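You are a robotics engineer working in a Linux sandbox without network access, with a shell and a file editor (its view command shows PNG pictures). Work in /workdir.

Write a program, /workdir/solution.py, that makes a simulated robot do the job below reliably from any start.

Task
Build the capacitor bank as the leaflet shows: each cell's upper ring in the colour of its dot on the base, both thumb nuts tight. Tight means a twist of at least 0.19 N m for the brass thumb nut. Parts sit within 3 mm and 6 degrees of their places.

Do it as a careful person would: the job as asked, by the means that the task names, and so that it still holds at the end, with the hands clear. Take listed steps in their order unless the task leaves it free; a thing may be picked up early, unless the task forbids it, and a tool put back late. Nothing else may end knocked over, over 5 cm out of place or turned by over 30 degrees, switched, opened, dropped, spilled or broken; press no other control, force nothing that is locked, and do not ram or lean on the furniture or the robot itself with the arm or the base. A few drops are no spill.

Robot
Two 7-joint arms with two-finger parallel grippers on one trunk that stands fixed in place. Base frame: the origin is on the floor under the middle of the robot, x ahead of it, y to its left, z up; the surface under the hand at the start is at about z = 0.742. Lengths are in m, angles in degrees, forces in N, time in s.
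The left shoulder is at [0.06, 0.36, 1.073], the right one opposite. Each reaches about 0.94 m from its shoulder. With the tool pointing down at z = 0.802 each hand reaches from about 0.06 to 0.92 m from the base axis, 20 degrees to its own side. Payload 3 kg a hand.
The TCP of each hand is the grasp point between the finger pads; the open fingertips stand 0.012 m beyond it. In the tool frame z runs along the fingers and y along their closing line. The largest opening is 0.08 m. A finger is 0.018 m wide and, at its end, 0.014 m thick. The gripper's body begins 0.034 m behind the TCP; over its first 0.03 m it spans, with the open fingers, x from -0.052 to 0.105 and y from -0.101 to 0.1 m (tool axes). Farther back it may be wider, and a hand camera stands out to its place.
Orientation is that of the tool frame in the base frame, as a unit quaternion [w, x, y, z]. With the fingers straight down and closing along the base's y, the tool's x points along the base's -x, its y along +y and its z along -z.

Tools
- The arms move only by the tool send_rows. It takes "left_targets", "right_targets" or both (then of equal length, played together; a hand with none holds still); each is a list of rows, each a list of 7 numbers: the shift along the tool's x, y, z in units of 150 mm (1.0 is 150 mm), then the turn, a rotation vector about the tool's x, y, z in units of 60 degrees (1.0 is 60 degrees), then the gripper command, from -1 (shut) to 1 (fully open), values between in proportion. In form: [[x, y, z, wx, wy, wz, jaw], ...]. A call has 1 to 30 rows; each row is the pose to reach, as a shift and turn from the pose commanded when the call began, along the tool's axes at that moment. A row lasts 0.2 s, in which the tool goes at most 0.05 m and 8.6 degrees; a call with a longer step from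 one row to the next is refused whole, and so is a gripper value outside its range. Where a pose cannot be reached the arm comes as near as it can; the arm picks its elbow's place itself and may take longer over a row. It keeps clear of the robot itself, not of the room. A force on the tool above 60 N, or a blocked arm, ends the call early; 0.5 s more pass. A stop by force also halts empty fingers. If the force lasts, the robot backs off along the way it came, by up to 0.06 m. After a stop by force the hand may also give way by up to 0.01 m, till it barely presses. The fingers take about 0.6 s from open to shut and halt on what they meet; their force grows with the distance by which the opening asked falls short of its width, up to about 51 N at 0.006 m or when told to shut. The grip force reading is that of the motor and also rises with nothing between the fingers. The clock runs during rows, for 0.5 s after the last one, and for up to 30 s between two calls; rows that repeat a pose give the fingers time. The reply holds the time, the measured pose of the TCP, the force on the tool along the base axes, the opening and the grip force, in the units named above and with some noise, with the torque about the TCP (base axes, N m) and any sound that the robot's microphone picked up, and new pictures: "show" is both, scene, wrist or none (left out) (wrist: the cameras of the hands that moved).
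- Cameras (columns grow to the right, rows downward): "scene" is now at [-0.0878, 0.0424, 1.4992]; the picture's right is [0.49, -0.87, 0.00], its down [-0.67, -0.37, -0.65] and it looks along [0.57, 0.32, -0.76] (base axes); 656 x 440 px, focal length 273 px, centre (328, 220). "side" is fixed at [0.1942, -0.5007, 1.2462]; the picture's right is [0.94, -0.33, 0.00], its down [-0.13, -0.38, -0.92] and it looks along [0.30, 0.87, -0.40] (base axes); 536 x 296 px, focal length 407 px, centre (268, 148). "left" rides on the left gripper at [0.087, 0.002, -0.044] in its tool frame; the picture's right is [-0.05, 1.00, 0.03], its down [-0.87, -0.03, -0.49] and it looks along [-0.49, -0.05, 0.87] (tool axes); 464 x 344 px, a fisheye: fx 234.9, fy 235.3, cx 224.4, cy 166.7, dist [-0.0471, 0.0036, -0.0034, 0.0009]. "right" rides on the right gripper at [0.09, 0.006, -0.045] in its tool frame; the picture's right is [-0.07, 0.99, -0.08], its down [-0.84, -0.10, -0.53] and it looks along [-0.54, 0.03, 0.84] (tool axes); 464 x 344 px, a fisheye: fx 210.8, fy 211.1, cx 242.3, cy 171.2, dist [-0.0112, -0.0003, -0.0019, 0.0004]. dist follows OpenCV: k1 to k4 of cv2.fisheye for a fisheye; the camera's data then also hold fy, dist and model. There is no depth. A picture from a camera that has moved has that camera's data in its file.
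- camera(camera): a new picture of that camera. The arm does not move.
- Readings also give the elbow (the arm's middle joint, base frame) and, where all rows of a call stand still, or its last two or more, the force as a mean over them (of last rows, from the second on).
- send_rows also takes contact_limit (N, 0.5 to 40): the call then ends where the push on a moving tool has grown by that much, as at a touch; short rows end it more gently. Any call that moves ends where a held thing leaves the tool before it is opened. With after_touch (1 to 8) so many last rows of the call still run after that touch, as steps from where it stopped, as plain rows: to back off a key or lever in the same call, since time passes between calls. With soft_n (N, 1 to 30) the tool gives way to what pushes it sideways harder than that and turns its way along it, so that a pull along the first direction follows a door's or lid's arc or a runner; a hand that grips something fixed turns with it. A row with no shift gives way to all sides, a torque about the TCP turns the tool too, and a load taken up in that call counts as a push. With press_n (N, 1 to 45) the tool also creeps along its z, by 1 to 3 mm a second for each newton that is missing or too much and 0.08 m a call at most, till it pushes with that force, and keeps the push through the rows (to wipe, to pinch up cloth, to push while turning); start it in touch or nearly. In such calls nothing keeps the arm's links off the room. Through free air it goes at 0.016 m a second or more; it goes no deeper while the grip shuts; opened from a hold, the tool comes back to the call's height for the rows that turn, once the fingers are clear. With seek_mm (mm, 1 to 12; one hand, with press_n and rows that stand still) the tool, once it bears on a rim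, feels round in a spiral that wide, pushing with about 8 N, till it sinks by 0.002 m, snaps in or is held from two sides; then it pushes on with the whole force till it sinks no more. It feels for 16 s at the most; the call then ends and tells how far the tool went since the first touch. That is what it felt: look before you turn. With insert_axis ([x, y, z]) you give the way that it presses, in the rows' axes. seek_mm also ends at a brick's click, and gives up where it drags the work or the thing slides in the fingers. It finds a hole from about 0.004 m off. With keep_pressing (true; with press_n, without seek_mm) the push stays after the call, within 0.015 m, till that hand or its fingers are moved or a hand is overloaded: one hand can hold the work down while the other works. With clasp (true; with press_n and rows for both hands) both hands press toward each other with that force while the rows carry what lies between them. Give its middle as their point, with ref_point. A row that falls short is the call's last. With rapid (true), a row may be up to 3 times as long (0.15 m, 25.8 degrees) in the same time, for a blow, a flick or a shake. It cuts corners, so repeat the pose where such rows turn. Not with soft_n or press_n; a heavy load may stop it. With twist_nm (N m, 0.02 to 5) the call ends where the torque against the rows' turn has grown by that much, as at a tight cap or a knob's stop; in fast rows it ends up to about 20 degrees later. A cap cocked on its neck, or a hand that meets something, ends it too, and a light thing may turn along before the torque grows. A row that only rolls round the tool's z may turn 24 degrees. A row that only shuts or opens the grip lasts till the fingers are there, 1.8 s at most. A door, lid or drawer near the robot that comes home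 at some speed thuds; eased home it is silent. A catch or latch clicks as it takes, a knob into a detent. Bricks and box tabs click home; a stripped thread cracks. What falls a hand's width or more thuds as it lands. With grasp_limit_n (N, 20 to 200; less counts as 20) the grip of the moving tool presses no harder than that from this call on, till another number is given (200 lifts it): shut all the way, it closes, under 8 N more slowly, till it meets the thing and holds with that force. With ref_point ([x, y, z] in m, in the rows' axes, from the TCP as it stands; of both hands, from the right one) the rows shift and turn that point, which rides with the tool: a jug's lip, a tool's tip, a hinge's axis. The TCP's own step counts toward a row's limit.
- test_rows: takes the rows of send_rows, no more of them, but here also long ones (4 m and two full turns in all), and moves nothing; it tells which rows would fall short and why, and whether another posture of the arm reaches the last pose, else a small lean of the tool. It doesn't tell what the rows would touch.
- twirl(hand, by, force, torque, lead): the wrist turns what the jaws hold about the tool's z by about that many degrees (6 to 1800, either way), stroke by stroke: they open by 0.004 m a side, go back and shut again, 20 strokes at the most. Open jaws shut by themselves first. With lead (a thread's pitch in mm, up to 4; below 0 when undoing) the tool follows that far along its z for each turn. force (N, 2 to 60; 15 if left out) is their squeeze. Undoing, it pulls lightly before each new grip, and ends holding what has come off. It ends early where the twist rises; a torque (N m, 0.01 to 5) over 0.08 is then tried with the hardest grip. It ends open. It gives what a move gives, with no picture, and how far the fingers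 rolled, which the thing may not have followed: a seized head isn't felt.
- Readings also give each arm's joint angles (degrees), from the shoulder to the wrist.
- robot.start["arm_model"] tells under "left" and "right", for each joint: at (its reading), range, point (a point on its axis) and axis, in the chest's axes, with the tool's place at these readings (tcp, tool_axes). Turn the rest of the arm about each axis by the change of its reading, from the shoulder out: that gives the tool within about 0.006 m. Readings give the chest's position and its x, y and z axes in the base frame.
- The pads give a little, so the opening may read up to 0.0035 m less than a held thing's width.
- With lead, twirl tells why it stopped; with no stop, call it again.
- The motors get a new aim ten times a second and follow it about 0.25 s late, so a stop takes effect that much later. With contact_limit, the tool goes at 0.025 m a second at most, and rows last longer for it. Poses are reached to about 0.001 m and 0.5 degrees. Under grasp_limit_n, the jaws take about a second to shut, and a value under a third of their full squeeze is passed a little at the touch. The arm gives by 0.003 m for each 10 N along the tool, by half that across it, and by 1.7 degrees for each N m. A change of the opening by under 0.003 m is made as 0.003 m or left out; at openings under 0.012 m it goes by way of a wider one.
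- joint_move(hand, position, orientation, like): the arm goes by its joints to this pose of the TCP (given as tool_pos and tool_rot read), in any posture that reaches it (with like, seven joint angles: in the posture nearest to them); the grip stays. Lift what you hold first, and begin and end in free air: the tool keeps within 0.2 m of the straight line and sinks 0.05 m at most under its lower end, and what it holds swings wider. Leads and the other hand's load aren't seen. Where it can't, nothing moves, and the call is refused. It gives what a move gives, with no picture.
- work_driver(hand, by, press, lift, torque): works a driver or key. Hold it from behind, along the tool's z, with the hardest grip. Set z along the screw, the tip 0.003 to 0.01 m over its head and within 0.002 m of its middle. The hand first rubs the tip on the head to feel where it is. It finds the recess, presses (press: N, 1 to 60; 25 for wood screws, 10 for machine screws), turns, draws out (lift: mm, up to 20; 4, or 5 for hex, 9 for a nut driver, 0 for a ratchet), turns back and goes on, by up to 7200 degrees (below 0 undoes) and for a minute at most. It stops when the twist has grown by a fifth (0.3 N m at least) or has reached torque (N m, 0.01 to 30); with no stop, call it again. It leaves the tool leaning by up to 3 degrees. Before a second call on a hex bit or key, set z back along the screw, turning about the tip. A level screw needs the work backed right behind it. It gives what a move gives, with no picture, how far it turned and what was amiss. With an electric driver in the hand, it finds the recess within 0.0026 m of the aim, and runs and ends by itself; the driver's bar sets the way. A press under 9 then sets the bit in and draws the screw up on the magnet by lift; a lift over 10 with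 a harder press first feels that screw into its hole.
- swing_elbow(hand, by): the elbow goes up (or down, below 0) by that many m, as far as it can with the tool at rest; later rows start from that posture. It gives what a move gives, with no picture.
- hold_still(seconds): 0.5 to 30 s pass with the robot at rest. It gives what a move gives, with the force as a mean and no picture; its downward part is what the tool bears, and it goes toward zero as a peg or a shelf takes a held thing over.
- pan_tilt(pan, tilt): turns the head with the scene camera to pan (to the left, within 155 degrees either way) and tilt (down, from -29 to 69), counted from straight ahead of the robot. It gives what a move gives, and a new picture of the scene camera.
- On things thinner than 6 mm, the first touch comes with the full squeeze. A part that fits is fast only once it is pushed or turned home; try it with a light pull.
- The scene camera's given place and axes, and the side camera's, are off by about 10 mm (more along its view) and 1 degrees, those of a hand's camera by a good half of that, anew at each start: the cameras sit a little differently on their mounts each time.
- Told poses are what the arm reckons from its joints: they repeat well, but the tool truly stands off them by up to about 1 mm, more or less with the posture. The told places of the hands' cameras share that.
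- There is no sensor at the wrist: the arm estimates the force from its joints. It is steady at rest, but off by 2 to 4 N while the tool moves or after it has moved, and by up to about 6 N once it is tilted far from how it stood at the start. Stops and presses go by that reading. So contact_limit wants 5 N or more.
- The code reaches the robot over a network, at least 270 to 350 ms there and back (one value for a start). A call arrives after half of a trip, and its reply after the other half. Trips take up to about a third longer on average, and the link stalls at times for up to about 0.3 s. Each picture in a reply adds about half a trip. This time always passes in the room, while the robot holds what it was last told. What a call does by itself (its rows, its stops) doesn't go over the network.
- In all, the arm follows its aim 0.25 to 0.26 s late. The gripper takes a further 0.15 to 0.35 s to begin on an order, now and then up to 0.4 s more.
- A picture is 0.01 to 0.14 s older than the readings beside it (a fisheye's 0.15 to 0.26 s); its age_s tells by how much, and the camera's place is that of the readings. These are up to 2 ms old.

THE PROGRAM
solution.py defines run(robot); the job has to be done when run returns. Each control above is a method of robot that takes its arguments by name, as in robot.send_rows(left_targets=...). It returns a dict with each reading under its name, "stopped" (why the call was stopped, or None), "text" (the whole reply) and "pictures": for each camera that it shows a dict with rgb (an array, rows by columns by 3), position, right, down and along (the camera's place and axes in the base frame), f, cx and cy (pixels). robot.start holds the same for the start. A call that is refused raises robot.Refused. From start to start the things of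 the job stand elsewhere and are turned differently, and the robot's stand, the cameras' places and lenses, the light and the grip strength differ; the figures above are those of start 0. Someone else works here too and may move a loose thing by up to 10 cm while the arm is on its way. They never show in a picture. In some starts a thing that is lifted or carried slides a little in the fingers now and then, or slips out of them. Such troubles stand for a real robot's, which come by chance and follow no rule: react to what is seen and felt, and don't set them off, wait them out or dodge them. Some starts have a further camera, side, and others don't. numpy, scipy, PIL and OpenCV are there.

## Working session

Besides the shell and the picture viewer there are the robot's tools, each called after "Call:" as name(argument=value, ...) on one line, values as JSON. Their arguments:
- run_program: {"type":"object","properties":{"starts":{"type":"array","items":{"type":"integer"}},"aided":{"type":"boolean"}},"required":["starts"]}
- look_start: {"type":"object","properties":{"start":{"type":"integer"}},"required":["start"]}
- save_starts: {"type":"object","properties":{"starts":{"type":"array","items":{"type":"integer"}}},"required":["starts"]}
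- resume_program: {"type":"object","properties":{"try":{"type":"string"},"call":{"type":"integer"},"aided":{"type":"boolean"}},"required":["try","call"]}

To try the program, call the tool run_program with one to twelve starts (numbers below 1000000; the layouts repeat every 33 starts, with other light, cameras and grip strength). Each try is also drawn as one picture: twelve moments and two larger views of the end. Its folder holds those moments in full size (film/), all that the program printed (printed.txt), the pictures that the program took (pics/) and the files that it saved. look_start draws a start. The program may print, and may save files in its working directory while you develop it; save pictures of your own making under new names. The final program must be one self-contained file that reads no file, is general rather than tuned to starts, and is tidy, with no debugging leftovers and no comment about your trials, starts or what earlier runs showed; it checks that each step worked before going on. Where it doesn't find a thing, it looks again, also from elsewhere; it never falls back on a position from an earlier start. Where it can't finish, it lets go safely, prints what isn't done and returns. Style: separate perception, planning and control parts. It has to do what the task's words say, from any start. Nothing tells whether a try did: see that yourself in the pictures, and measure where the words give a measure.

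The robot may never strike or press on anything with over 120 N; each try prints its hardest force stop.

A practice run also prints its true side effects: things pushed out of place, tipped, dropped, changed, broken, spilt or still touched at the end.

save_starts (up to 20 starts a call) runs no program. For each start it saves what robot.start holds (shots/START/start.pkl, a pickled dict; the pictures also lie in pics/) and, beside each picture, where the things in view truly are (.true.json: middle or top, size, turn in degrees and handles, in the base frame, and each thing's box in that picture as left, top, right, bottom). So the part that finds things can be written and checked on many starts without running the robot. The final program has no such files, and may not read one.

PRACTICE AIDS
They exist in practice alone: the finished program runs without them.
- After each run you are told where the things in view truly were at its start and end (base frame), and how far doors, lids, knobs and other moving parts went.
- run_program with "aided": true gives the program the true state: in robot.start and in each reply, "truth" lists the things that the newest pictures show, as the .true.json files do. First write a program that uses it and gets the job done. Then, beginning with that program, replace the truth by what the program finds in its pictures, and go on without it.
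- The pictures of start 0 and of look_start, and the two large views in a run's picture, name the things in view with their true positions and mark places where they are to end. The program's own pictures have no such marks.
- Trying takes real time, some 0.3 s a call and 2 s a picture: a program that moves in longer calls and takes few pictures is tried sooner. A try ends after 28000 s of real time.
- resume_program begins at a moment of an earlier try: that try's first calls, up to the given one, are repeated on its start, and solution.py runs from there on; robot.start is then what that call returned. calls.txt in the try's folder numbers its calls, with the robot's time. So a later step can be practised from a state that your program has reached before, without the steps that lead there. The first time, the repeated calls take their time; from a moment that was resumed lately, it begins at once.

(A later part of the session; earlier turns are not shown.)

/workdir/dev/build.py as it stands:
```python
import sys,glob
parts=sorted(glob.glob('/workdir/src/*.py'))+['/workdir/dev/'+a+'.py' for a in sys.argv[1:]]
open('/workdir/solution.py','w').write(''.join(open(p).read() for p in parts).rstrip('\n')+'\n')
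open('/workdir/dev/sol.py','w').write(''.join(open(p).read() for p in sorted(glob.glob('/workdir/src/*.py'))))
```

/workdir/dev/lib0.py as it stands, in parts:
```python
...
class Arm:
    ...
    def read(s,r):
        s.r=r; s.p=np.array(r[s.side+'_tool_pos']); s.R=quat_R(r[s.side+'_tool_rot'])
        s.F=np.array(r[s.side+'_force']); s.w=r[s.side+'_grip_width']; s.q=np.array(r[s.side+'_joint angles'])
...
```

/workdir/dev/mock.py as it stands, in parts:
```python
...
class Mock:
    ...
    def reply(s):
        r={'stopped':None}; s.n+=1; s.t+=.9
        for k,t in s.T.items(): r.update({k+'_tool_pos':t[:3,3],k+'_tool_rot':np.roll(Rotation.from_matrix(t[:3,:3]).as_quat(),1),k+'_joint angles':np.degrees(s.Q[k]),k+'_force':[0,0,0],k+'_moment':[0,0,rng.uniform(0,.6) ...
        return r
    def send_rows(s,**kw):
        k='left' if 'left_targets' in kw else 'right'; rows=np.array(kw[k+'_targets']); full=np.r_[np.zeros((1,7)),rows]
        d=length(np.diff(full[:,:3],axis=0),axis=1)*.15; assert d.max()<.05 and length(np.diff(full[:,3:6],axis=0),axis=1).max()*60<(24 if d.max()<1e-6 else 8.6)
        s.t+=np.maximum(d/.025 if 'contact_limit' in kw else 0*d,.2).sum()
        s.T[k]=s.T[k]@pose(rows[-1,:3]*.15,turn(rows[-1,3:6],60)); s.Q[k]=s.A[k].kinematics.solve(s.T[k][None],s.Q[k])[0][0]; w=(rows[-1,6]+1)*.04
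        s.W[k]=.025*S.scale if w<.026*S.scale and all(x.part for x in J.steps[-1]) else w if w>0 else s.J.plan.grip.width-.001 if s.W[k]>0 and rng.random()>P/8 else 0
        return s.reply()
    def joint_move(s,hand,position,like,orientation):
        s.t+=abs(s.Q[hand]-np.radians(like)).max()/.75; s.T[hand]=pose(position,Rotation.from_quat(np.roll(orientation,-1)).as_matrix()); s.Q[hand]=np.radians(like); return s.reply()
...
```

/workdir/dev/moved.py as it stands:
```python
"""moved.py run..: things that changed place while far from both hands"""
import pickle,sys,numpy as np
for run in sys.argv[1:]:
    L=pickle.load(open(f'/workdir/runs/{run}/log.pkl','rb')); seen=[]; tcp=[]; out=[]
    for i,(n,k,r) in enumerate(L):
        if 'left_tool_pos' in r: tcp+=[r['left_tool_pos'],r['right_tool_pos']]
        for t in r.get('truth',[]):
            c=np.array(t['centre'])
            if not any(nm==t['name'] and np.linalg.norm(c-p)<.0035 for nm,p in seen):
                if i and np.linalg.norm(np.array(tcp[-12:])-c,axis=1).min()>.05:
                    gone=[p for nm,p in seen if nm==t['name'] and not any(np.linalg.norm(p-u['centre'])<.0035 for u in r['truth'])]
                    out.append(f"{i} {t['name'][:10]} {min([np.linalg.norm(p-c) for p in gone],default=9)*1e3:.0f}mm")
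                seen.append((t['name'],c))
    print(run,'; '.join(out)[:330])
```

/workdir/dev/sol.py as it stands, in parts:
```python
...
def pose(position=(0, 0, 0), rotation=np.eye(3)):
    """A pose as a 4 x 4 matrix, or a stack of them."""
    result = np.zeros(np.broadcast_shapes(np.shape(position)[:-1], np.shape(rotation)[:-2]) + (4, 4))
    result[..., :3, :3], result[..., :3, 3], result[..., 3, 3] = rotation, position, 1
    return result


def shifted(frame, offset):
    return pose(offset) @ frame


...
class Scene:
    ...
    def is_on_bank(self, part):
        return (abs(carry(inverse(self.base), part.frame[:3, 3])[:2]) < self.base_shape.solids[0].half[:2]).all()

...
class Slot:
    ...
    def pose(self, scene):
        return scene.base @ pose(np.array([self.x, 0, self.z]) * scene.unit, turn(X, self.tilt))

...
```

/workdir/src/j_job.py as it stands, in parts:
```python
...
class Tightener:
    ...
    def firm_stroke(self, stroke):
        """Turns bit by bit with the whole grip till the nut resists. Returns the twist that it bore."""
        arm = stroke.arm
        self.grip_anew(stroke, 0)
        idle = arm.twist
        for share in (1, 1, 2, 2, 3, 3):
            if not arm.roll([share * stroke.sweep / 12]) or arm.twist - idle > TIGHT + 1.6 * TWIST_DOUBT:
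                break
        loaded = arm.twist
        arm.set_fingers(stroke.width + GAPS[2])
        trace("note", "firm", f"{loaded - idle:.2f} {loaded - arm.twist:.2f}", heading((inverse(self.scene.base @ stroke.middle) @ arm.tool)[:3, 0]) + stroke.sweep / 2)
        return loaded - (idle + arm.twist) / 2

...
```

```bash
cd /workdir && export OMP_NUM_THREADS=1 OPENBLAS_NUM_THREADS=1; python3 - <<'E'
t=open('dev/mock.py').read()
t=t.replace("        return s.reply()\n    def joint_move","        p=s.J.plan\n        if p and p.slot and p.arm.load and p.arm.side==k: s.T[k]=shifted(s.T[k],max((p.slot.pose(S)-s.T[k]@p.arm.held)[2,3],0)*Z*S.is_on_bank(p.part))\n        return s.reply()\n    def joint_move")
open('dev/mock.py','w').write(t)
E
timeout 570 python3 dev/mock.py 1 0.01 2 | grep -v "^   " | tr '\n' ';' | sed 's/ hand//g'; cat /tmp/p0.txt
```

```text
left: link to lower link 2;left: link to lower link 3;right: link to lower link 1;right: frame to cell frame;right: bar to a free spot;left: cell to a free spot;right: cell to cell 5;left: cell to a free spot;left: cell to cell 3;left: cell to a free spot;left: cell to cell 1;left: cell to cell 2;left: cell to cell 4;left: cell to cell 6;right: link to upper link 1;right: link to upper link 2;right: black post to black post;right: red post to red post;right: bar to clamp bar;right: nut to right thumb nut;right: nut to left thumb nut;right: turning the right thumb nut;right: turning the left thumb nut;0 165s Lce5:4(25/65) L>ce:7(11/5) L>ce:10(21/11) Lce1:5(36/55) Lclr:4(20/20) L>nuE:3(20/20) l120 l120Traceback (most recent call last):
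  File "/workdir/dev/mock.py", line 32, in <module>
    try: J.do()
         ~~~~^^
  File "/workdir/dev/sol.py", line 2220, in do
    if self.tighten(slot, fully=True):
       ~~~~~~~~~~~~^^^^^^^^^^^^^^^^^^
  File "/workdir/dev/sol.py", line 2304, in tighten
    self.tightener.turn(slot, stroke, fully)
    ~~~~~~~~~~~~~~~~~~~^^^^^^^^^^^^^^^^^^^^^
  File "/workdir/dev/sol.py", line 2191, in turn
    self.nip_up(slot, stroke)
    ~~~~~~~~~~~^^^^^^^^^^^^^^
  File "/workdir/dev/sol.py", line 2181, in nip_up
    borne += self.firm_stroke(stroke) > TIGHT + TWIST_DOUBT
             ~~~~~~~~~~~~~~~~^^^^^^^^
  File "/workdir/dev/sol.py", line 2170, in firm_stroke
    if not arm.roll([share * stroke.sweep / 12]) or arm.twist - idle > TIGHT + 1.6 * TWIST_DOUBT:
           ~~~~~~~~^^^^^^^^^^^^^^^^^^^^^^^^^^^^^
  File "/workdir/dev/sol.py", line 1795, in roll
    return self.follow(self.asked @ pose(rotation=turn(Z, angles)), opening)
           ~~~~~~~~~~~^^^^^^^^^^^^^^^^^^^^^^^^^^^^^^^^^^^^^^^^^^^^^^^^^^^^^^
  File "/workdir/dev/sol.py", line 1768, in follow
    self.call("send_rows", **{f"{self.side}_targets": rows.tolist()}, **options)
    ~~~~~~~~~^^^^^^^^^^^^^^^^^^^^^^^^^^^^^^^^^^^^^^^^^^^^^^^^^^^^^^^^^^^^^^^^^^^
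  File "/workdir/dev/sol.py", line 1756, in call
    return self.note(getattr(self.robot, control)(**arguments))
                     ~~~~~~~~~~~~~~~~~~~~~~~~~~~~^^^^^^^^^^^^^
  File "/workdir/dev/mock.py", line 13, in send_rows
    d=length(np.diff(full[:,:3],axis=0),axis=1)*.15; assert d.max()<.05 and length(np.diff(full[:,3:6],axis=0),axis=1).max()*60<(24 if d.max()<1e-6 else 8.6)
                                                            ^^^^^^^^^^^^^^^^^^^^^^^^^^^^^^^^^^^^^^^^^^^^^^^^^^^^^^^^^^^^^^^^^^^^^^^^^^^^^^^^^^^^^^^^^^^^^^^^^
AssertionError
```

```bash
cd /workdir && export OMP_NUM_THREADS=1 OPENBLAS_NUM_THREADS=1; sed -i 's/for share in (1, 1, 2, 2, 3, 3)/for share in (1, 1, 2, 2, 2, 2, 2)/' src/j_job.py; python3 dev/build.py rec; rm -rf v/src_020; cp -r src v/src_020; sleep 200; cat /tmp/p0.txt; nohup python3 dev/tplan2.py 10 11 12 13 14 15 16 17 18 19 20 22 24 25 26 27 28 29 30 31 32 2 4 5 6 7 8 9 > /tmp/p1.txt 2>&1 &
```

```text
0 165s Lce5:4(25/65) L>ce:7(11/5) L>ce:10(21/11) Lce1:5(36/55) Lclr:4(20/20) L>nuE:3(20/20) l120 l120
23 158s L>bl!:0(8/8) Lce5:5(25/65) L>ce:9(11/11) Rce1:3(36/55) L>ce:11(25/25) Lce3:3(46/45) R>liE:5(0/0) l120 l120
21 133s L>ce:6(5/5) Lce5:3(27/65) L>ce:7(5/11) Lce1:3(27/65) L>ce:17(5/11) Rce3:4(36/55) Lup2:5(30/30) **no black post can be brought into its place
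```

Call:
run_program(starts=[33,38,39,40,41,42,43,44,45,46,56,67], aided=true)

```text
start 33: the program ran to its end; ended at 2203 s after 972 calls; force stops 0; side effects: none; picture: runs/020_start33/film.png
truly, at the start (base frame, m): blue cell middle [0.35, 0.741, 0.76], turned -99.0 degrees; blue cell middle [0.43, 0.646, 0.787], turned 152.0 degrees; blue cell middle [0.512, 0.713, 0.787], turned -89.0 degrees; blue cell middle [0.305, 0.663, 0.76], turned 112.0 degrees; blue cell middle [0.711, 0.793, 0.76], turned -157.0 degrees; blue cell middle [0.581, 0.634, 0.787], turned 38.0 degrees; copper link middle [0.42, 0.099, 0.759], turned -55.0 degrees; copper link middle [0.477, 0.114, 0.759], turned 104.0 degrees; copper link middle [0.526, 0.129, 0.759], turned 122.0 degrees; copper link middle [0.575, 0.153, 0.759], turned -77.0 degrees; copper link middle [0.627, 0.171, 0.759], turned -76.0 degrees; cell frame middle [0.466, 0.425, 0.747], turned -79.0 degrees; clamp bar middle [0.373, 0.404, 0.746], turned -82.0 degrees; red terminal post middle [0.704, 0.137, 0.753], turned -123.0 degrees; black terminal post middle [0.556, 0.038, 0.753], turned 2.0 degrees; brass thumb nut middle [0.729, 0.009, 0.749], turned 135.0 degrees
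truly, at the end (base frame, m): blue cell middle [0.548, 0.512, 0.798], turned 15.0 degrees; blue cell middle [0.552, 0.467, 0.798], turned 153.0 degrees; blue cell middle [0.568, 0.291, 0.799], turned 44.0 degrees; blue cell middle [0.563, 0.335, 0.799], turned 34.0 degrees; blue cell middle [0.555, 0.423, 0.799], turned 34.0 degrees; blue cell middle [0.56, 0.379, 0.799], turned 54.0 degrees; copper link middle [0.553, 0.445, 0.837], turned -87.0 degrees; copper link middle [0.55, 0.49, 0.76], turned -85.0 degrees; copper link middle [0.566, 0.313, 0.76], turned 96.0 degrees; copper link middle [0.558, 0.402, 0.76], turned -85.0 degrees; copper link middle [0.562, 0.357, 0.837], turned -85.0 degrees; cell frame middle [0.558, 0.401, 0.778], turned -85.0 degrees; clamp bar middle [0.557, 0.402, 0.845], turned -85.0 degrees; red terminal post middle [0.547, 0.512, 0.846], turned -19.0 degrees; black terminal post middle [0.568, 0.292, 0.846], turned 128.0 degrees; brass thumb nut middle [0.572, 0.253, 0.856], turned 43.0 degrees
the bank is built
cpu 325.8

start 38: the program ran to its end; ended at 1776 s after 810 calls; force stops 0; side effects: none; picture: runs/020_start38/film.png
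truly, at the start (base frame, m): blue cell middle [0.647, 0.252, 0.762], turned -166.0 degrees; blue cell middle [0.499, 0.375, 0.787], turned -95.0 degrees; blue cell middle [0.581, 0.429, 0.787], turned -170.0 degrees; blue cell middle [0.737, 0.347, 0.762], turned 117.0 degrees; blue cell middle [0.626, 0.535, 0.762], turned 138.0 degrees; blue cell middle [0.637, 0.349, 0.787], turned 10.0 degrees; copper link middle [0.372, -0.098, 0.762], turned -67.0 degrees; copper link middle [0.423, -0.109, 0.762], turned -80.0 degrees; copper link middle [0.479, -0.107, 0.762], turned -98.0 degrees; copper link middle [0.529, -0.108, 0.762], turned 77.0 degrees; copper link middle [0.575, -0.118, 0.762], turned 65.0 degrees; cell frame middle [0.424, 0.148, 0.749], turned -96.0 degrees; clamp bar middle [0.344, 0.122, 0.749], turned -99.0 degrees; red terminal post middle [0.303, -0.11, 0.756], turned -162.0 degrees; black terminal post middle [0.474, -0.266, 0.756], turned 77.0 degrees; brass thumb nut middle [0.395, -0.252, 0.751], turned -158.0 degrees
truly, at the end (base frame, m): blue cell middle [0.539, 0.227, 0.798], turned -37.0 degrees; blue cell middle [0.554, 0.022, 0.798], turned 38.0 degrees; blue cell middle [0.542, 0.186, 0.798], turned 147.0 degrees; blue cell middle [0.551, 0.063, 0.798], turned 35.0 degrees; blue cell middle [0.544, 0.146, 0.798], turned -91.0 degrees; blue cell middle [0.548, 0.104, 0.798], turned -84.0 degrees; copper link middle [0.552, 0.043, 0.762], turned -86.0 degrees; copper link middle [0.55, 0.084, 0.834], turned -86.0 degrees; copper link middle [0.54, 0.207, 0.762], turned -85.0 degrees; copper link middle [0.546, 0.125, 0.762], turned 94.0 degrees; copper link middle [0.543, 0.166, 0.834], turned 94.0 degrees; cell frame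 middle [0.546, 0.125, 0.779], turned -86.0 degrees; clamp bar middle [0.545, 0.125, 0.841], turned -86.0 degrees; red terminal post middle [0.538, 0.227, 0.842], turned -149.0 degrees; black terminal post middle [0.554, 0.022, 0.842], turned 100.0 degrees; brass thumb nut middle [0.556, -0.014, 0.851], turned -128.0 degrees
the bank is built
cpu 313.8

start 39: the program ran to its end; ended at 1688 s after 761 calls; force stops 0; side effects: none; picture: runs/020_start39/film.png
truly, at the start (base frame, m): blue cell middle [0.476, 0.75, 0.762], turned -64.0 degrees; blue cell middle [0.534, 0.608, 0.788], turned -25.0 degrees; blue cell middle [0.592, 0.69, 0.788], turned 168.0 degrees; blue cell middle [0.44, 0.625, 0.762], turned 5.0 degrees; blue cell middle [0.59, 0.792, 0.762], turned 104.0 degrees; blue cell middle [0.675, 0.634, 0.788], turned 161.0 degrees; copper link middle [0.553, 0.082, 0.763], turned -81.0 degrees; copper link middle [0.6, 0.098, 0.763], turned 94.0 degrees; copper link middle [0.653, 0.108, 0.763], turned -81.0 degrees; copper link middle [0.698, 0.126, 0.763], turned 80.0 degrees; copper link middle [0.741, 0.141, 0.763], turned -98.0 degrees; cell frame middle [0.536, 0.384, 0.75], turned -71.0 degrees; clamp bar middle [0.462, 0.275, 0.749], turned -80.0 degrees; red terminal post middle [0.855, 0.015, 0.756], turned -59.0 degrees; black terminal post middle [0.633, -0.005, 0.756], turned -162.0 degrees; brass thumb nut middle [0.54, 0.001, 0.752], turned -145.0 degrees
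truly, at the end (base frame, m): blue cell middle [0.607, 0.502, 0.799], turned -83.0 degrees; blue cell middle [0.621, 0.462, 0.799], turned -43.0 degrees; blue cell middle [0.646, 0.383, 0.799], turned 146.0 degrees; blue cell middle [0.659, 0.343, 0.799], turned -171.0 degrees; blue cell middle [0.633, 0.422, 0.799], turned -9.0 degrees; blue cell middle [0.672, 0.304, 0.799], turned 174.0 degrees; copper link middle [0.639, 0.403, 0.762], turned -71.0 degrees; copper link middle [0.665, 0.323, 0.762], turned 107.0 degrees; copper link middle [-0.006, 0.178, 0.049], turned -161.0 degrees; copper link middle [0.614, 0.482, 0.762], turned -72.0 degrees; copper link middle [0.653, 0.363, 0.836], turned -71.0 degrees; cell frame middle [0.64, 0.403, 0.78], turned -72.0 degrees; clamp bar middle [0.464, 0.275, 0.749], turned -81.0 degrees; red terminal post middle [0.855, 0.015, 0.756], turned -59.0 degrees; black terminal post middle [0.633, -0.005, 0.756], turned -162.0 degrees; brass thumb nut middle [0.54, 0.001, 0.752], turned -145.0 degrees
not done: upper link 1, red post, black post, clamp bar, left thumb nut, right thumb nut, tightening the left thumb nut, tightening the right thumb nut
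cpu 355.9

start 40: the program ran to its end; ended at 1657 s after 750 calls; force stops 0; side effects: none; picture: runs/020_start40/film.png
truly, at the start (base frame, m): blue cell middle [0.861, 0.201, 0.763], turned 125.0 degrees; blue cell middle [0.719, 0.089, 0.787], turned -90.0 degrees; blue cell middle [0.812, 0.102, 0.787], turned 21.0 degrees; blue cell middle [0.781, -0.166, 0.763], turned 34.0 degrees; blue cell middle [0.925, 0.156, 0.763], turned 157.0 degrees; blue cell middle [0.828, 0.01, 0.787], turned 67.0 degrees; copper link middle [0.441, -0.262, 0.764], turned -103.0 degrees; copper link middle [0.481, -0.286, 0.764], turned 60.0 degrees; copper link middle [0.531, -0.308, 0.764], turned -108.0 degrees; copper link middle [0.586, -0.323, 0.764], turned 59.0 degrees; copper link middle [0.632, -0.344, 0.764], turned 80.0 degrees; cell frame middle [0.605, -0.071, 0.751], turned -120.0 degrees; clamp bar middle [0.557, -0.002, 0.751], turned -114.0 degrees; red terminal post middle [0.584, -0.513, 0.757], turned -58.0 degrees; black terminal post middle [0.627, -0.48, 0.757], turned 109.0 degrees; brass thumb nut middle [0.441, -0.118, 0.753], turned -29.0 degrees
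truly, at the end (base frame, m): blue cell middle [0.699, -0.117, 0.797], turned 130.0 degrees; blue cell middle [0.719, -0.083, 0.797], turned -110.0 degrees; blue cell middle [0.679, -0.152, 0.797], turned -41.0 degrees; blue cell middle [0.659, -0.185, 0.797], turned 112.0 degrees; blue cell middle [0.739, -0.05, 0.797], turned -168.0 degrees; blue cell middle [0.639, -0.219, 0.797], turned 6.0 degrees; copper link middle [0.709, -0.1, 0.832], turned 60.0 degrees; copper link middle [0.669, -0.168, 0.832], turned 58.0 degrees; copper link middle [0.689, -0.135, 0.763], turned -121.0 degrees; copper link middle [0.648, -0.202, 0.763], turned 59.0 degrees; copper link middle [0.729, -0.066, 0.763], turned 59.0 degrees; cell frame middle [0.689, -0.134, 0.779], turned -121.0 degrees; clamp bar middle [0.688, -0.134, 0.838], turned -121.0 degrees; red terminal post middle [0.739, -0.049, 0.839], turned 2.0 degrees; black terminal post middle [0.639, -0.219, 0.84], turned 167.0 degrees; brass thumb nut middle [0.757, -0.02, 0.848], turned 72.0 degrees
the bank is built
cpu 325.0

start 41: the program ran to its end; ended at 1693 s after 782 calls; force stops 0; side effects: none; picture: runs/020_start41/film.png
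truly, at the start (base frame, m): blue cell middle [0.533, 0.769, 0.763], turned -32.0 degrees; blue cell middle [0.351, 0.609, 0.788], turned -82.0 degrees; blue cell middle [0.417, 0.679, 0.788], turned 16.0 degrees; blue cell middle [0.329, 0.773, 0.763], turned 65.0 degrees; blue cell middle [0.422, 0.774, 0.763], turned 96.0 degrees; blue cell middle [0.489, 0.615, 0.788], turned -174.0 degrees; copper link middle [0.307, 0.13, 0.763], turned -99.0 degrees; copper link middle [0.365, 0.145, 0.763], turned -73.0 degrees; copper link middle [0.415, 0.15, 0.763], turned -80.0 degrees; copper link middle [0.47, 0.162, 0.763], turned 118.0 degrees; copper link middle [0.525, 0.174, 0.763], turned -53.0 degrees; cell frame middle [0.378, 0.356, 0.751], turned -83.0 degrees; clamp bar middle [0.279, 0.367, 0.751], turned -94.0 degrees; red terminal post middle [0.643, 0.094, 0.757], turned -58.0 degrees; black terminal post middle [0.624, 0.017, 0.757], turned -68.0 degrees; brass thumb nut middle [0.486, 0.046, 0.753], turned 165.0 degrees
truly, at the end (base frame, m): blue cell middle [0.457, 0.503, 0.798], turned -56.0 degrees; blue cell middle [0.467, 0.302, 0.798], turned -67.0 degrees; blue cell middle [0.463, 0.382, 0.798], turned -159.0 degrees; blue cell middle [0.465, 0.342, 0.798], turned 33.0 degrees; blue cell middle [0.461, 0.423, 0.798], turned -176.0 degrees; blue cell middle [0.459, 0.462, 0.798], turned 21.0 degrees; copper link middle [0.464, 0.362, 0.834], turned -89.0 degrees; copper link middle [0.458, 0.482, 0.763], turned 93.0 degrees; copper link middle [0.466, 0.322, 0.763], turned -87.0 degrees; copper link middle [0.462, 0.402, 0.763], turned 93.0 degrees; copper link middle [0.46, 0.443, 0.834], turned 93.0 degrees; cell frame middle [0.462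, 0.402, 0.78], turned -87.0 degrees; clamp bar middle [0.461, 0.402, 0.84], turned -87.0 degrees; red terminal post middle [0.457, 0.503, 0.841], turned -116.0 degrees; black terminal post middle [0.467, 0.302, 0.842], turned 16.0 degrees; brass thumb nut middle [0.468, 0.266, 0.851], turned 142.0 degrees
the bank is built
cpu 262.7

start 42: the program ran to its end; ended at 1959 s after 826 calls; force stops 0; side effects: none; picture: runs/020_start42/film.png
truly, at the start (base frame, m): blue cell middle [0.62, 0.714, 0.752], turned 28.0 degrees; blue cell middle [0.529, 0.543, 0.778], turned -128.0 degrees; blue cell middle [0.602, 0.617, 0.778], turned -24.0 degrees; blue cell middle [0.506, 0.679, 0.752], turned -79.0 degrees; blue cell middle [0.761, 0.664, 0.752], turned 86.0 degrees; blue cell middle [0.678, 0.546, 0.778], turned 113.0 degrees; copper link middle [0.568, 0.074, 0.751], turned 87.0 degrees; copper link middle [0.626, 0.071, 0.751], turned -80.0 degrees; copper link middle [0.681, 0.06, 0.751], turned -116.0 degrees; copper link middle [0.727, 0.049, 0.751], turned 68.0 degrees; copper link middle [0.785, 0.04, 0.751], turned -86.0 degrees; cell frame middle [0.578, 0.329, 0.738], turned 101.0 degrees; clamp bar middle [0.498, 0.305, 0.738], turned -86.0 degrees; red terminal post middle [0.834, -0.031, 0.745], turned -71.0 degrees; black terminal post middle [0.632, 0.14, 0.745], turned -59.0 degrees; brass thumb nut middle [0.538, -0.068, 0.741], turned -28.0 degrees
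truly, at the end (base frame, m): blue cell middle [0.644, 0.426, 0.789], turned -40.0 degrees; blue cell middle [0.684, 0.213, 0.789], turned -7.0 degrees; blue cell middle [0.652, 0.383, 0.789], turned -177.0 degrees; blue cell middle [0.66, 0.341, 0.789], turned 22.0 degrees; blue cell middle [0.676, 0.256, 0.789], turned 49.0 degrees; blue cell middle [0.668, 0.298, 0.789], turned -56.0 degrees; copper link middle [0.671, 0.277, 0.827], turned 101.0 degrees; copper link middle [0.648, 0.405, 0.751], turned 101.0 degrees; copper link middle [0.656, 0.362, 0.827], turned -79.0 degrees; copper link middle [0.664, 0.319, 0.751], turned 101.0 degrees; copper link middle [0.68, 0.234, 0.751], turned -79.0 degrees; cell frame middle [0.664, 0.32, 0.769], turned 101.0 degrees; clamp bar middle [0.664, 0.319, 0.835], turned -79.0 degrees; red terminal post middle [0.644, 0.425, 0.836], turned 100.0 degrees; black terminal post middle [0.684, 0.213, 0.836], turned -110.0 degrees; brass thumb nut middle [0.637, 0.463, 0.845], turned 107.0 degrees
the bank is built
cpu 289.3

start 43: the program ran to its end; ended at 1787 s after 801 calls; force stops 0; side effects: none; picture: runs/020_start43/film.png
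truly, at the start (base frame, m): blue cell middle [0.781, 0.321, 0.755], turned -150.0 degrees; blue cell middle [0.624, 0.442, 0.781], turned 2.0 degrees; blue cell middle [0.707, 0.5, 0.781], turned 136.0 degrees; blue cell middle [0.508, 0.416, 0.755], turned 160.0 degrees; blue cell middle [0.506, 0.54, 0.755], turned 100.0 degrees; blue cell middle [0.767, 0.418, 0.781], turned 139.0 degrees; copper link middle [0.569, -0.039, 0.754], turned -94.0 degrees; copper link middle [0.623, -0.036, 0.754], turned -104.0 degrees; copper link middle [0.671, -0.034, 0.754], turned -102.0 degrees; copper link middle [0.728, -0.033, 0.754], turned -105.0 degrees; copper link middle [0.771, -0.026, 0.754], turned -111.0 degrees; cell frame middle [0.611, 0.188, 0.742], turned -81.0 degrees; clamp bar middle [0.532, 0.202, 0.742], turned -76.0 degrees; red terminal post middle [0.772, 0.192, 0.749], turned 64.0 degrees; black terminal post middle [0.767, -0.142, 0.749], turned 177.0 degrees; brass thumb nut middle [0.638, -0.12, 0.744], turned 135.0 degrees
truly, at the end (base frame, m): blue cell middle [0.701, 0.307, 0.792], turned -133.0 degrees; blue cell middle [0.694, 0.094, 0.792], turned 120.0 degrees; blue cell middle [0.7, 0.264, 0.792], turned 156.0 degrees; blue cell middle [0.699, 0.222, 0.792], turned -151.0 degrees; blue cell middle [0.696, 0.136, 0.792], turned 151.0 degrees; blue cell middle [0.698, 0.179, 0.792], turned 93.0 degrees; copper link middle [0.695, 0.115, 0.755], turned -92.0 degrees; copper link middle [0.698, 0.201, 0.755], turned -92.0 degrees; copper link middle [0.7, 0.286, 0.755], turned -92.0 degrees; copper link middle [0.696, 0.158, 0.83], turned -92.0 degrees; copper link middle [0.699, 0.243, 0.83], turned 89.0 degrees; cell frame middle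 [0.698, 0.2, 0.773], turned -92.0 degrees; clamp bar middle [0.696, 0.2, 0.837], turned -92.0 degrees; red terminal post middle [0.701, 0.307, 0.838], turned -101.0 degrees; black terminal post middle [0.694, 0.094, 0.838], turned -108.0 degrees; brass thumb nut middle [0.693, 0.057, 0.848], turned -118.0 degrees
the bank is built
cpu 291.7

start 44: the program ran to its end; ended at 1788 s after 831 calls; force stops 0; side effects: none; picture: runs/020_start44/film.png
truly, at the start (base frame, m): blue cell middle [0.319, 0.464, 0.758], turned 111.0 degrees; blue cell middle [0.454, 0.5, 0.785], turned 134.0 degrees; blue cell middle [0.518, 0.587, 0.785], turned 148.0 degrees; blue cell middle [0.638, 0.329, 0.758], turned -23.0 degrees; blue cell middle [0.308, 0.554, 0.758], turned 122.0 degrees; blue cell middle [0.608, 0.525, 0.785], turned -137.0 degrees; copper link middle [0.482, -0.043, 0.756], turned -73.0 degrees; copper link middle [0.533, -0.02, 0.756], turned 105.0 degrees; copper link middle [0.588, -0.01, 0.756], turned -46.0 degrees; copper link middle [0.639, 0.013, 0.756], turned -50.0 degrees; copper link middle [0.681, 0.03, 0.756], turned -55.0 degrees; cell frame middle [0.436, 0.185, 0.744], turned 96.0 degrees; clamp bar middle [0.372, 0.134, 0.743], turned 97.0 degrees; red terminal post middle [0.541, -0.103, 0.751], turned 32.0 degrees; black terminal post middle [0.846, -0.062, 0.751], turned 50.0 degrees; brass thumb nut middle [0.763, -0.116, 0.746], turned -24.0 degrees
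truly, at the end (base frame, m): blue cell middle [0.546, 0.26, 0.797], turned -37.0 degrees; blue cell middle [0.576, 0.127, 0.797], turned -105.0 degrees; blue cell middle [0.537, 0.305, 0.797], turned 83.0 degrees; blue cell middle [0.567, 0.172, 0.797], turned -58.0 degrees; blue cell middle [0.526, 0.35, 0.797], turned -172.0 degrees; blue cell middle [0.556, 0.216, 0.797], turned -176.0 degrees; copper link middle [0.531, 0.327, 0.757], turned 103.0 degrees; copper link middle [0.571, 0.149, 0.757], turned 103.0 degrees; copper link middle [0.551, 0.238, 0.757], turned -77.0 degrees; copper link middle [0.561, 0.194, 0.837], turned -77.0 degrees; copper link middle [0.541, 0.283, 0.837], turned -80.0 degrees; cell frame middle [0.551, 0.238, 0.776], turned 103.0 degrees; clamp bar middle [0.55, 0.237, 0.845], turned 102.0 degrees; red terminal post middle [0.526, 0.35, 0.846], turned 1.0 degrees; black terminal post middle [0.576, 0.127, 0.846], turned -142.0 degrees; brass thumb nut middle [0.517, 0.388, 0.856], turned 96.0 degrees
the bank is built
cpu 276.6

start 45: the program ran to its end; ended at 1660 s after 737 calls; force stops 0; side effects: none; picture: runs/020_start45/film.png
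truly, at the start (base frame, m): blue cell middle [0.812, 0.265, 0.761], turned -63.0 degrees; blue cell middle [0.526, 0.304, 0.788], turned -160.0 degrees; blue cell middle [0.606, 0.371, 0.788], turned -110.0 degrees; blue cell middle [0.714, 0.064, 0.761], turned 152.0 degrees; blue cell middle [0.801, 0.34, 0.761], turned -99.0 degrees; blue cell middle [0.674, 0.292, 0.788], turned 35.0 degrees; copper link middle [0.415, -0.212, 0.761], turned 72.0 degrees; copper link middle [0.467, -0.22, 0.761], turned 53.0 degrees; copper link middle [0.514, -0.226, 0.761], turned 72.0 degrees; copper link middle [0.572, -0.232, 0.761], turned -126.0 degrees; copper link middle [0.621, -0.241, 0.761], turned -126.0 degrees; cell frame middle [0.516, 0.016, 0.748], turned -100.0 degrees; clamp bar middle [0.439, 0.039, 0.748], turned -96.0 degrees; red terminal post middle [0.535, -0.325, 0.755], turned 136.0 degrees; black terminal post middle [0.685, -0.074, 0.755], turned -112.0 degrees; brass thumb nut middle [0.696, -0.149, 0.75], turned 106.0 degrees
truly, at the end (base frame, m): blue cell middle [0.634, 0.141, 0.799], turned 153.0 degrees; blue cell middle [0.628, 0.098, 0.799], turned 7.0 degrees; blue cell middle [0.604, -0.075, 0.799], turned -166.0 degrees; blue cell middle [0.609, -0.031, 0.799], turned 2.0 degrees; blue cell middle [0.622, 0.055, 0.799], turned 173.0 degrees; blue cell middle [0.615, 0.012, 0.799], turned 170.0 degrees; copper link middle [0.606, -0.052, 0.761], turned 82.0 degrees; copper link middle [0.625, 0.077, 0.838], turned 82.0 degrees; copper link middle [0.612, -0.01, 0.838], turned 81.0 degrees; copper link middle [0.619, 0.034, 0.761], turned -98.0 degrees; copper link middle [0.631, 0.12, 0.761], turned -98.0 degrees; cell frame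 middle [0.619, 0.034, 0.779], turned -98.0 degrees; clamp bar middle [0.618, 0.034, 0.845], turned -98.0 degrees; red terminal post middle [0.634, 0.142, 0.846], turned 7.0 degrees; black terminal post middle [0.603, -0.074, 0.846], turned 111.0 degrees; brass thumb nut middle [0.597, -0.112, 0.856], turned 160.0 degrees
the bank is built
cpu 288.1

start 46: the program ran to its end; ended at 1848 s after 785 calls; force stops 0; side effects: none; picture: runs/020_start46/film.png
truly, at the start (base frame, m): blue cell middle [0.946, 0.377, 0.752], turned -51.0 degrees; blue cell middle [0.575, 0.312, 0.777], turned 37.0 degrees; blue cell middle [0.656, 0.37, 0.777], turned -142.0 degrees; blue cell middle [0.749, 0.009, 0.752], turned 133.0 degrees; blue cell middle [0.653, 0.491, 0.752], turned 177.0 degrees; blue cell middle [0.717, 0.291, 0.777], turned 165.0 degrees; copper link middle [0.439, -0.128, 0.752], turned 71.0 degrees; copper link middle [0.485, -0.128, 0.752], turned 82.0 degrees; copper link middle [0.535, -0.139, 0.752], turned -115.0 degrees; copper link middle [0.579, -0.141, 0.752], turned -93.0 degrees; copper link middle [0.628, -0.152, 0.752], turned 94.0 degrees; cell frame middle [0.564, 0.105, 0.739], turned -97.0 degrees; clamp bar middle [0.473, 0.139, 0.739], turned -99.0 degrees; red terminal post middle [0.692, -0.141, 0.746], turned -80.0 degrees; black terminal post middle [0.795, -0.234, 0.746], turned -92.0 degrees; brass thumb nut middle [0.439, -0.201, 0.741], turned 163.0 degrees
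truly, at the end (base frame, m): blue cell middle [0.658, 0.093, 0.788], turned 17.0 degrees; blue cell middle [0.646, -0.032, 0.788], turned 170.0 degrees; blue cell middle [0.662, 0.134, 0.788], turned -102.0 degrees; blue cell middle [0.65, 0.01, 0.788], turned 36.0 degrees; blue cell middle [0.666, 0.175, 0.788], turned -155.0 degrees; blue cell middle [0.655, 0.051, 0.788], turned -54.0 degrees; copper link middle [0.664, 0.155, 0.751], turned 84.0 degrees; copper link middle [0.648, -0.011, 0.752], turned 85.0 degrees; copper link middle [0.659, 0.113, 0.825], turned -97.0 degrees; copper link middle [0.652, 0.03, 0.825], turned -97.0 degrees; copper link middle [0.656, 0.072, 0.752], turned 85.0 degrees; cell frame middle [0.656, 0.072, 0.769], turned -95.0 degrees; clamp bar middle [0.655, 0.072, 0.832], turned -95.0 degrees; red terminal post middle [0.665, 0.176, 0.832], turned 123.0 degrees; black terminal post middle [0.646, -0.032, 0.833], turned 79.0 degrees; brass thumb nut middle [0.643, -0.068, 0.842], turned -29.0 degrees
the bank is built
cpu 276.4

start 56: the program ran to its end; ended at 1829 s after 778 calls; force stops 0; side effects: none; picture: runs/020_start56/film.png
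truly, at the start (base frame, m): blue cell middle [0.525, 0.455, 0.761], turned -83.0 degrees; blue cell middle [0.598, 0.333, 0.789], turned 105.0 degrees; blue cell middle [0.687, 0.393, 0.789], turned -25.0 degrees; blue cell middle [0.84, 0.3, 0.761], turned -138.0 degrees; blue cell middle [0.763, 0.456, 0.761], turned -165.0 degrees; blue cell middle [0.75, 0.306, 0.789], turned -136.0 degrees; copper link middle [0.474, -0.179, 0.76], turned -81.0 degrees; copper link middle [0.526, -0.172, 0.76], turned -74.0 degrees; copper link middle [0.58, -0.177, 0.76], turned -83.0 degrees; copper link middle [0.63, -0.166, 0.76], turned 98.0 degrees; copper link middle [0.682, -0.161, 0.76], turned 106.0 degrees; cell frame middle [0.548, 0.102, 0.747], turned -103.0 degrees; clamp bar middle [0.46, 0.123, 0.747], turned -100.0 degrees; red terminal post middle [0.715, -0.295, 0.754], turned 75.0 degrees; black terminal post middle [0.716, 0.009, 0.754], turned -75.0 degrees; brass thumb nut middle [0.416, -0.13, 0.749], turned 154.0 degrees
truly, at the end (base frame, m): blue cell middle [0.634, 0.005, 0.8], turned 37.0 degrees; blue cell middle [0.623, -0.039, 0.8], turned -139.0 degrees; blue cell middle [0.666, 0.137, 0.8], turned -80.0 degrees; blue cell middle [0.676, 0.181, 0.8], turned -150.0 degrees; blue cell middle [0.654, 0.093, 0.8], turned 27.0 degrees; blue cell middle [0.644, 0.049, 0.8], turned 151.0 degrees; copper link middle [0.638, 0.027, 0.84], turned -102.0 degrees; copper link middle [0.628, -0.017, 0.761], turned -104.0 degrees; copper link middle [0.671, 0.159, 0.76], turned -104.0 degrees; copper link middle [0.649, 0.071, 0.761], turned 76.0 degrees; copper link middle [0.66, 0.116, 0.84], turned 75.0 degrees; cell frame middle [0.649, 0.071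, 0.779], turned -104.0 degrees; clamp bar middle [0.648, 0.071, 0.847], turned -104.0 degrees; red terminal post middle [0.676, 0.181, 0.848], turned 170.0 degrees; black terminal post middle [0.623, -0.038, 0.849], turned -66.0 degrees; brass thumb nut middle [0.685, 0.22, 0.858], turned 2.0 degrees
the bank is built
cpu 257.8

start 67: the program ran to its end; ended at 1949 s after 863 calls; force stops 0; side effects: bank base hangs over the edge; picture: runs/020_start67/film.png
truly, at the start (base frame, m): blue cell middle [0.833, 0.329, 0.747], turned -127.0 degrees; blue cell middle [0.59, 0.248, 0.771], turned 171.0 degrees; blue cell middle [0.651, 0.322, 0.771], turned 172.0 degrees; blue cell middle [0.608, 0.421, 0.747], turned -142.0 degrees; blue cell middle [0.72, 0.421, 0.747], turned 130.0 degrees; blue cell middle [0.726, 0.263, 0.771], turned 14.0 degrees; copper link middle [0.443, -0.171, 0.747], turned -104.0 degrees; copper link middle [0.488, -0.185, 0.747], turned -104.0 degrees; copper link middle [0.534, -0.201, 0.747], turned 81.0 degrees; copper link middle [0.586, -0.21, 0.747], turned -82.0 degrees; copper link middle [0.626, -0.22, 0.747], turned 97.0 degrees; cell frame middle [0.481, 0.064, 0.735], turned 73.0 degrees; clamp bar middle [0.546, 0.04, 0.734], turned 79.0 degrees; red terminal post middle [0.698, -0.058, 0.741], turned -80.0 degrees; black terminal post middle [0.717, -0.271, 0.741], turned 12.0 degrees; brass thumb nut middle [0.452, -0.302, 0.736], turned -117.0 degrees
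truly, at the end (base frame, m): blue cell middle [0.489, 0.22, 0.78], turned -93.0 degrees; blue cell middle [0.563, 0.126, 0.781], turned -151.0 degrees; blue cell middle [0.464, 0.251, 0.78], turned 166.0 degrees; blue cell middle [0.588, 0.095, 0.781], turned 63.0 degrees; blue cell middle [0.538, 0.156, 0.781], turned 1.0 degrees; blue cell middle [0.514, 0.188, 0.78], turned -132.0 degrees; copper link middle [0.477, 0.235, 0.745], turned 129.0 degrees; copper link middle [0.576, 0.11, 0.746], turned 129.0 degrees; copper link middle [0.527, 0.171, 0.745], turned -52.0 degrees; copper link middle [0.551, 0.141, 0.816], turned 129.0 degrees; copper link middle [0.501, 0.204, 0.815], turned -51.0 degrees; cell frame middle [0.526, 0.172, 0.762], turned -51.0 degrees; clamp bar middle [0.526, 0.173, 0.822], turned -51.0 degrees; red terminal post middle [0.588, 0.095, 0.824], turned -26.0 degrees; black terminal post middle [0.465, 0.251, 0.822], turned -118.0 degrees; brass thumb nut middle [0.441, 0.277, 0.831], turned -136.0 degrees
the bank is built
cpu 357.1
```

```bash
cd /workdir && export OMP_NUM_THREADS=1 OPENBLAS_NUM_THREADS=1; for s in 33 38 39 40 41 42 43 44 45 46 56 67; do echo "== $s"; python3 dev/sum.py 020_start$s | grep -E '\*\*|\|' | cut -c1-420; done; cat /tmp/p1.txt | grep -E '\*\*|:[2-9][0-9]' ; wc -l /tmp/p1.txt
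```

```text
== 33
132 L LL1 c1.2 10/10 s![1 3.8 0.4] seek[-4 6 -4] **149 bank is not where it was** c5.5 10/10 s[0.3 0 0.2] =[0.5 0 0.1]
549 L right thumb nut c0.2 0/0 s![0.6 2.4 0] =[0.5 3.5 3.5] **580 right thumb nut does not sit right** =[0.8 2.5 1.9] **600 right thumb nut does not sit right**
600 L right thumb nut c0.0 2/0 s![0.8 3.1 0.4] seek[-3 -3 0] s![1 3 0.3] s![0.7 4.9 0.1] | send_rows STOP stopped in row 3 (left hand): it sank and bears again, or is held from two sides seek[-2 0 0] s![1 2.9 0.3] s![1.3 3.3 0.4] seek[-3 0 0] s![1.3 2.9 0.3] s![1.9 6.5 0.5] seek[-4 -6 -3] s![1.2 2.9 0.2] **643 right thumb nut does not go in** | joint_move STOP stopped (left hand): the held thing left the tool KEY hea
646 L right thumb nut c0.8 14/0 c0.1 14/5 s![0.6 2.4 0.2] =[0.4 2.6 3.2] **685 right thumb nut does not sit right** =[0.6 2.6 1.7] **705 right thumb nut does not sit right**
705 L right thumb nut c0.1 2/0 s![1 2.2 0.3] =[0.4 3.2 3.3] **729 right thumb nut does not sit right** =[0.2 2.6 0.4] **748 right thumb nut does not sit right**
748 L right thumb nut c0.1 0/0 s![0.6 2 0.1] =[0.5 2.6 1.3] **772 right thumb nut does not sit right** =[0.5 2.2 1.4]
952 L turn left f(0.53 0.75 10.0) f(0.80 0.77 10.0) f(0.42 0.45 9.9) | the bank is built | cpu 325.8
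== 38
0 L LL2 c0.2 0/0 s![1 3.9 0.7] seek[-4 4 -4] **109 bank is not where it was** c2.8 0/0 s![0.4 0.5 0.1] =[0.4 0 0.3]
551 L right thumb nut c0.4 0/0 s![0.8 0.8 0.1] =[0.4 2.6 2.3] **576 right thumb nut does not sit right** =[0.4 2.3 1.5]
788 L turn left f(0.56 0.48 19.8) f(0.40 0.24 10.3) f(0.44 0.46 19.9) | the bank is built | cpu 313.8
== 39
0 L LL2 c0.6 0/0 s![0.9 4.1 0.5] | send_rows STOP stopped in row 3 (left hand): it sank and bears again, or is held from two sides seek[-2 -1 0] s[0.8 0 0.4] =[0.8 0 0]
111 L LL3 c1.1 10/10 **111 fingers did not get round link**
137 L LL3 c1.1 10/10 s![0.7 3.9 0.1] | send_rows STOP stopped in row 3 (left hand): it sank and bears again, or is held from two sides seek[-3 0 -4] **161 bank is not where it was** | joint_move STOP stopped (left hand): the held thing left the tool KEY heard: thud **165 left arm stopped on its way: stopped (left hand)** c2.4 10/10 **165 link has slipped**
187 L LL3 c5.1 10/10 s![0.9 4.1 0.4] | send_rows STOP stopped in row 3 (left hand): it sank and bears again, or is held from two sides seek[-4 2 -4] s[1.2 0.2 0.3] =[0.7 0 0]
285 L cell 5 c6.2 55/35 | joint_move REFUSED it found no way there; nothing moved s[0.4 0.2 0.4] =[1.2 0 0]
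318 L cell 1 c2.8 25/65 **332 bank is not where it was** c3.0 25/65 s[0.9 0 0.2] =[1 0 0]
483 L UL2 c0.2 0/0 s[0.6 -0.1 1.3] =[0.7 0 1.4] | giving up: no link is to be found | not done: upper link 1, red post, black post, clamp bar, left thumb nut, right thumb nut, tightening the left  | cpu 355.9
== 40
283 L cell>free c23.1 40/0 **290 fingers did not close on cell**
540 R left thumb nut c0.0 0/0 **540 nut is not where it was**
730 R turn left f(0.72 0.78 10.1) f(0.73 0.69 10.0) f(0.65 0.82 10.0) | the bank is built | cpu 325.0
== 41
0 L LL2 c0.7 0/0 | joint_move REFUSED it found no way there; nothing moved s[0.4 -0.2 0.1] =[0.3 0 0.2]
188 L cell 5 c5.4 36/55 | joint_move REFUSED it found no way there; nothing moved s[0.5 0.1 0.1] =[1 0 0]
757 L turn left f(0.41 0.33 10.0) f(0.40 0.25 40.0) f(0.43 0.50 60.2) | the bank is built | cpu 262.7
== 42
454 L red post c1.2 32/32 s![0.3 3.3 0.1] seek[1 0 0] s![1.3 3.4 0.2] s![0.6 3.3 0.2] seek[0 0 0] s![1.4 3.3 0.1] s![0.8 3.3 0.1] seek[0 0 0] s![0.4 3.2 0.2] s![2.2 3.5 0.4] seek[0 0 0] s![3.2 3.6 0.5] **497 red post does not go in** c1.3 32/32 s![0.4 2.9 0.3] =[0.8 0 0]
528 L clamp bar c1.0 10/10 **535 bank is not where it was** c2.3 10/25
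806 L turn left f(1.11 0.88 10.0) f(0.69 0.78 10.2) f(0.61 0.62 10.0) | the bank is built | cpu 289.3
== 43
332 L cell 2 c0.4 0/0 s[0.7 0.8 0.3] =[4.4 4.2 7.4] **356 cell 2 does not sit right** =[3 1.9 6.7] **375 cell 2 does not sit right**
775 L turn left f(0.40 0.54 80.0) f(0.42 0.46 40.0) f(0.86 0.50 10.1) | the bank is built | cpu 291.7
== 44
115 L LL3 c0.9 0/0 s![1.3 4.7 0.3] | send_rows STOP stopped in row 3 (left hand): it sank and bears again, or is held from two sides seek[-3 1 0] s[0.1 0.2 0.8] =[0.7 0 0]
769 L turn left f(0.16 0.33 120.1) f(0.11 0.35 120.1) f(0.22 0.44 120.0) f(0.60 0.43 120.1) f(0.14 0.33 119.9) f(0.48 0.37 60.1) | the bank is built | cpu 276.6
== 45
180 L cell 5 c4.9 25/65 **187 bank is not where it was** c5.4 25/65 s[0.6 -0.1 0.2] =[1.4 0 0]
230 R cell 5 c4.5 27/65 **245 there is no clear way for arm** c4.3 27/66 s[0.1 1 0.3] =[1 0 0]
717 R turn left f(0.83 0.70 9.9) f(0.93 0.55 10.1) f(0.91 0.74 9.9) | the bank is built | cpu 288.1
== 46
532 L left thumb nut c0.4 0/0 s![1 0.9 0.1] =[2.8 4.1 6.3] **564 left thumb nut does not sit right** =[0.6 2.1 0.9]
762 L turn left f(0.57 0.33 10.0) f(0.63 0.38 10.2) f(0.42 0.72 60.1) | the bank is built | cpu 276.4
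== 56
108 R LL1 c1.0 10/10 s![0.7 4.4 0.4] | send_rows STOP stopped in row 3 (right hand): it sank and bears again, or is held from two sides seek[-2 -7 -4] s[0.3 0.2 0.2] =[0.5 0 0.2]
438 R black post c0.0 0/0 **438 black post is not where it was**
758 L turn left f(1.14 1.49 10.0) f(1.16 1.45 10.0) f(1.57 1.56 10.0) | the bank is built | cpu 257.8
== 67
284 R cell 3 c5.4 27/65 s[0.4 0.6 0.3] =[3.3 3.2 4.6] **316 cell 3 does not sit right** =[0.5 0 0]
532 R right thumb nut c0.0 0/0 **532 nut is not where it was**
598 R turn left f(-0.22 -0.02 120.1) f(-0.01 -0.21 119.8) f(0.02 0.30 119.8) f(-0.21 -0.07 120.2) f(0.34 0.52 119.7) f(0.50 0.46 20.1) f(-0.42 -0.11 120.4) | send_rows STOP stopped in row 1 (right hand): the held thing left the tool f(-0.07 0.01 79.8) **729 fingers did not close on nut**
729 L turn left **729 left thumb nut is not where it was**
824 R turn left **824 left thumb nut is not where it was**
824 L turn left f(0.54 0.50 9.9) f(0.57 0.35 9.8) f(0.58 0.85 20.0) | the bank is built | cpu 357.1
14 200s L>ce:8(11/5) Lce3:4(46/45) L>ceE:9(30/10) **no cell can be brought into its place
15 113s Rce4:3(27/65) R>ce:8(27/27) Lce3:5(46/45) **no cell can be brought into its place
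19 209s L>ce:6(5/5) Lce5:3(36/55) L>ce:11(21/21) Lce1:4(35/55) L>ceE:20(10/10) Rce3:4(27/65) r120 r120
27 208s L>ce:6(5/11) Rce3:4(27/65) L>ceE:20(20/0) Rce1:4(46/45) L>ceE:21(10/0) Lce5:3(35/55) l120 l120
28 7s **no link can be brought into its place
24 /tmp/p1.txt
```

```bash
cd /workdir && export OMP_NUM_THREADS=1 OPENBLAS_NUM_THREADS=1; python3 dev/moved.py $(ls runs | grep ^020) | cut -c1-250
```

```text
020_start33 149 copper lin 4mm; 149 copper lin 5mm; 617 blue cell 5mm; 617 blue cell 4mm; 617 copper lin 5mm; 620 blue cell 4mm; 620 copper lin 4mm; 620 copper lin 4mm; 620 cell frame 4mm; 620 clamp bar 4mm; 625 blue cell 4mm; 625 blue cell 4mm; 625 
020_start38 
020_start39 165 copper lin 304mm; 166 copper lin 776mm; 344 brass thum 9000mm; 395 copper lin 4mm
020_start40 544 brass thum 87mm
020_start41 695 copper lin 4mm
020_start42 
020_start43 128 copper lin 4mm; 785 blue cell 12mm; 785 blue cell 4mm; 785 blue cell 5mm; 785 blue cell 9mm; 785 blue cell 7mm; 785 copper lin 11mm; 785 copper lin 6mm; 785 copper lin 8mm; 785 copper lin 5mm; 785 cell frame 6mm; 785 clamp bar 7mm; 78
020_start44 607 copper lin 4mm
020_start45 726 clamp bar 4mm; 729 blue cell 4mm; 729 blue cell 4mm; 729 black term 4mm
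020_start46 125 copper lin 9mm
020_start56 125 copper lin 6mm; 442 black term 81mm
020_start67 640 blue cell 4mm; 689 blue cell 4mm; 716 blue cell 19mm; 716 blue cell 7mm; 716 blue cell 24mm; 716 blue cell 4mm; 716 blue cell 12mm; 716 blue cell 16mm; 716 copper lin 22mm; 716 copper lin 5mm; 716 copper lin 12mm; 716 copper lin 10mm;
```

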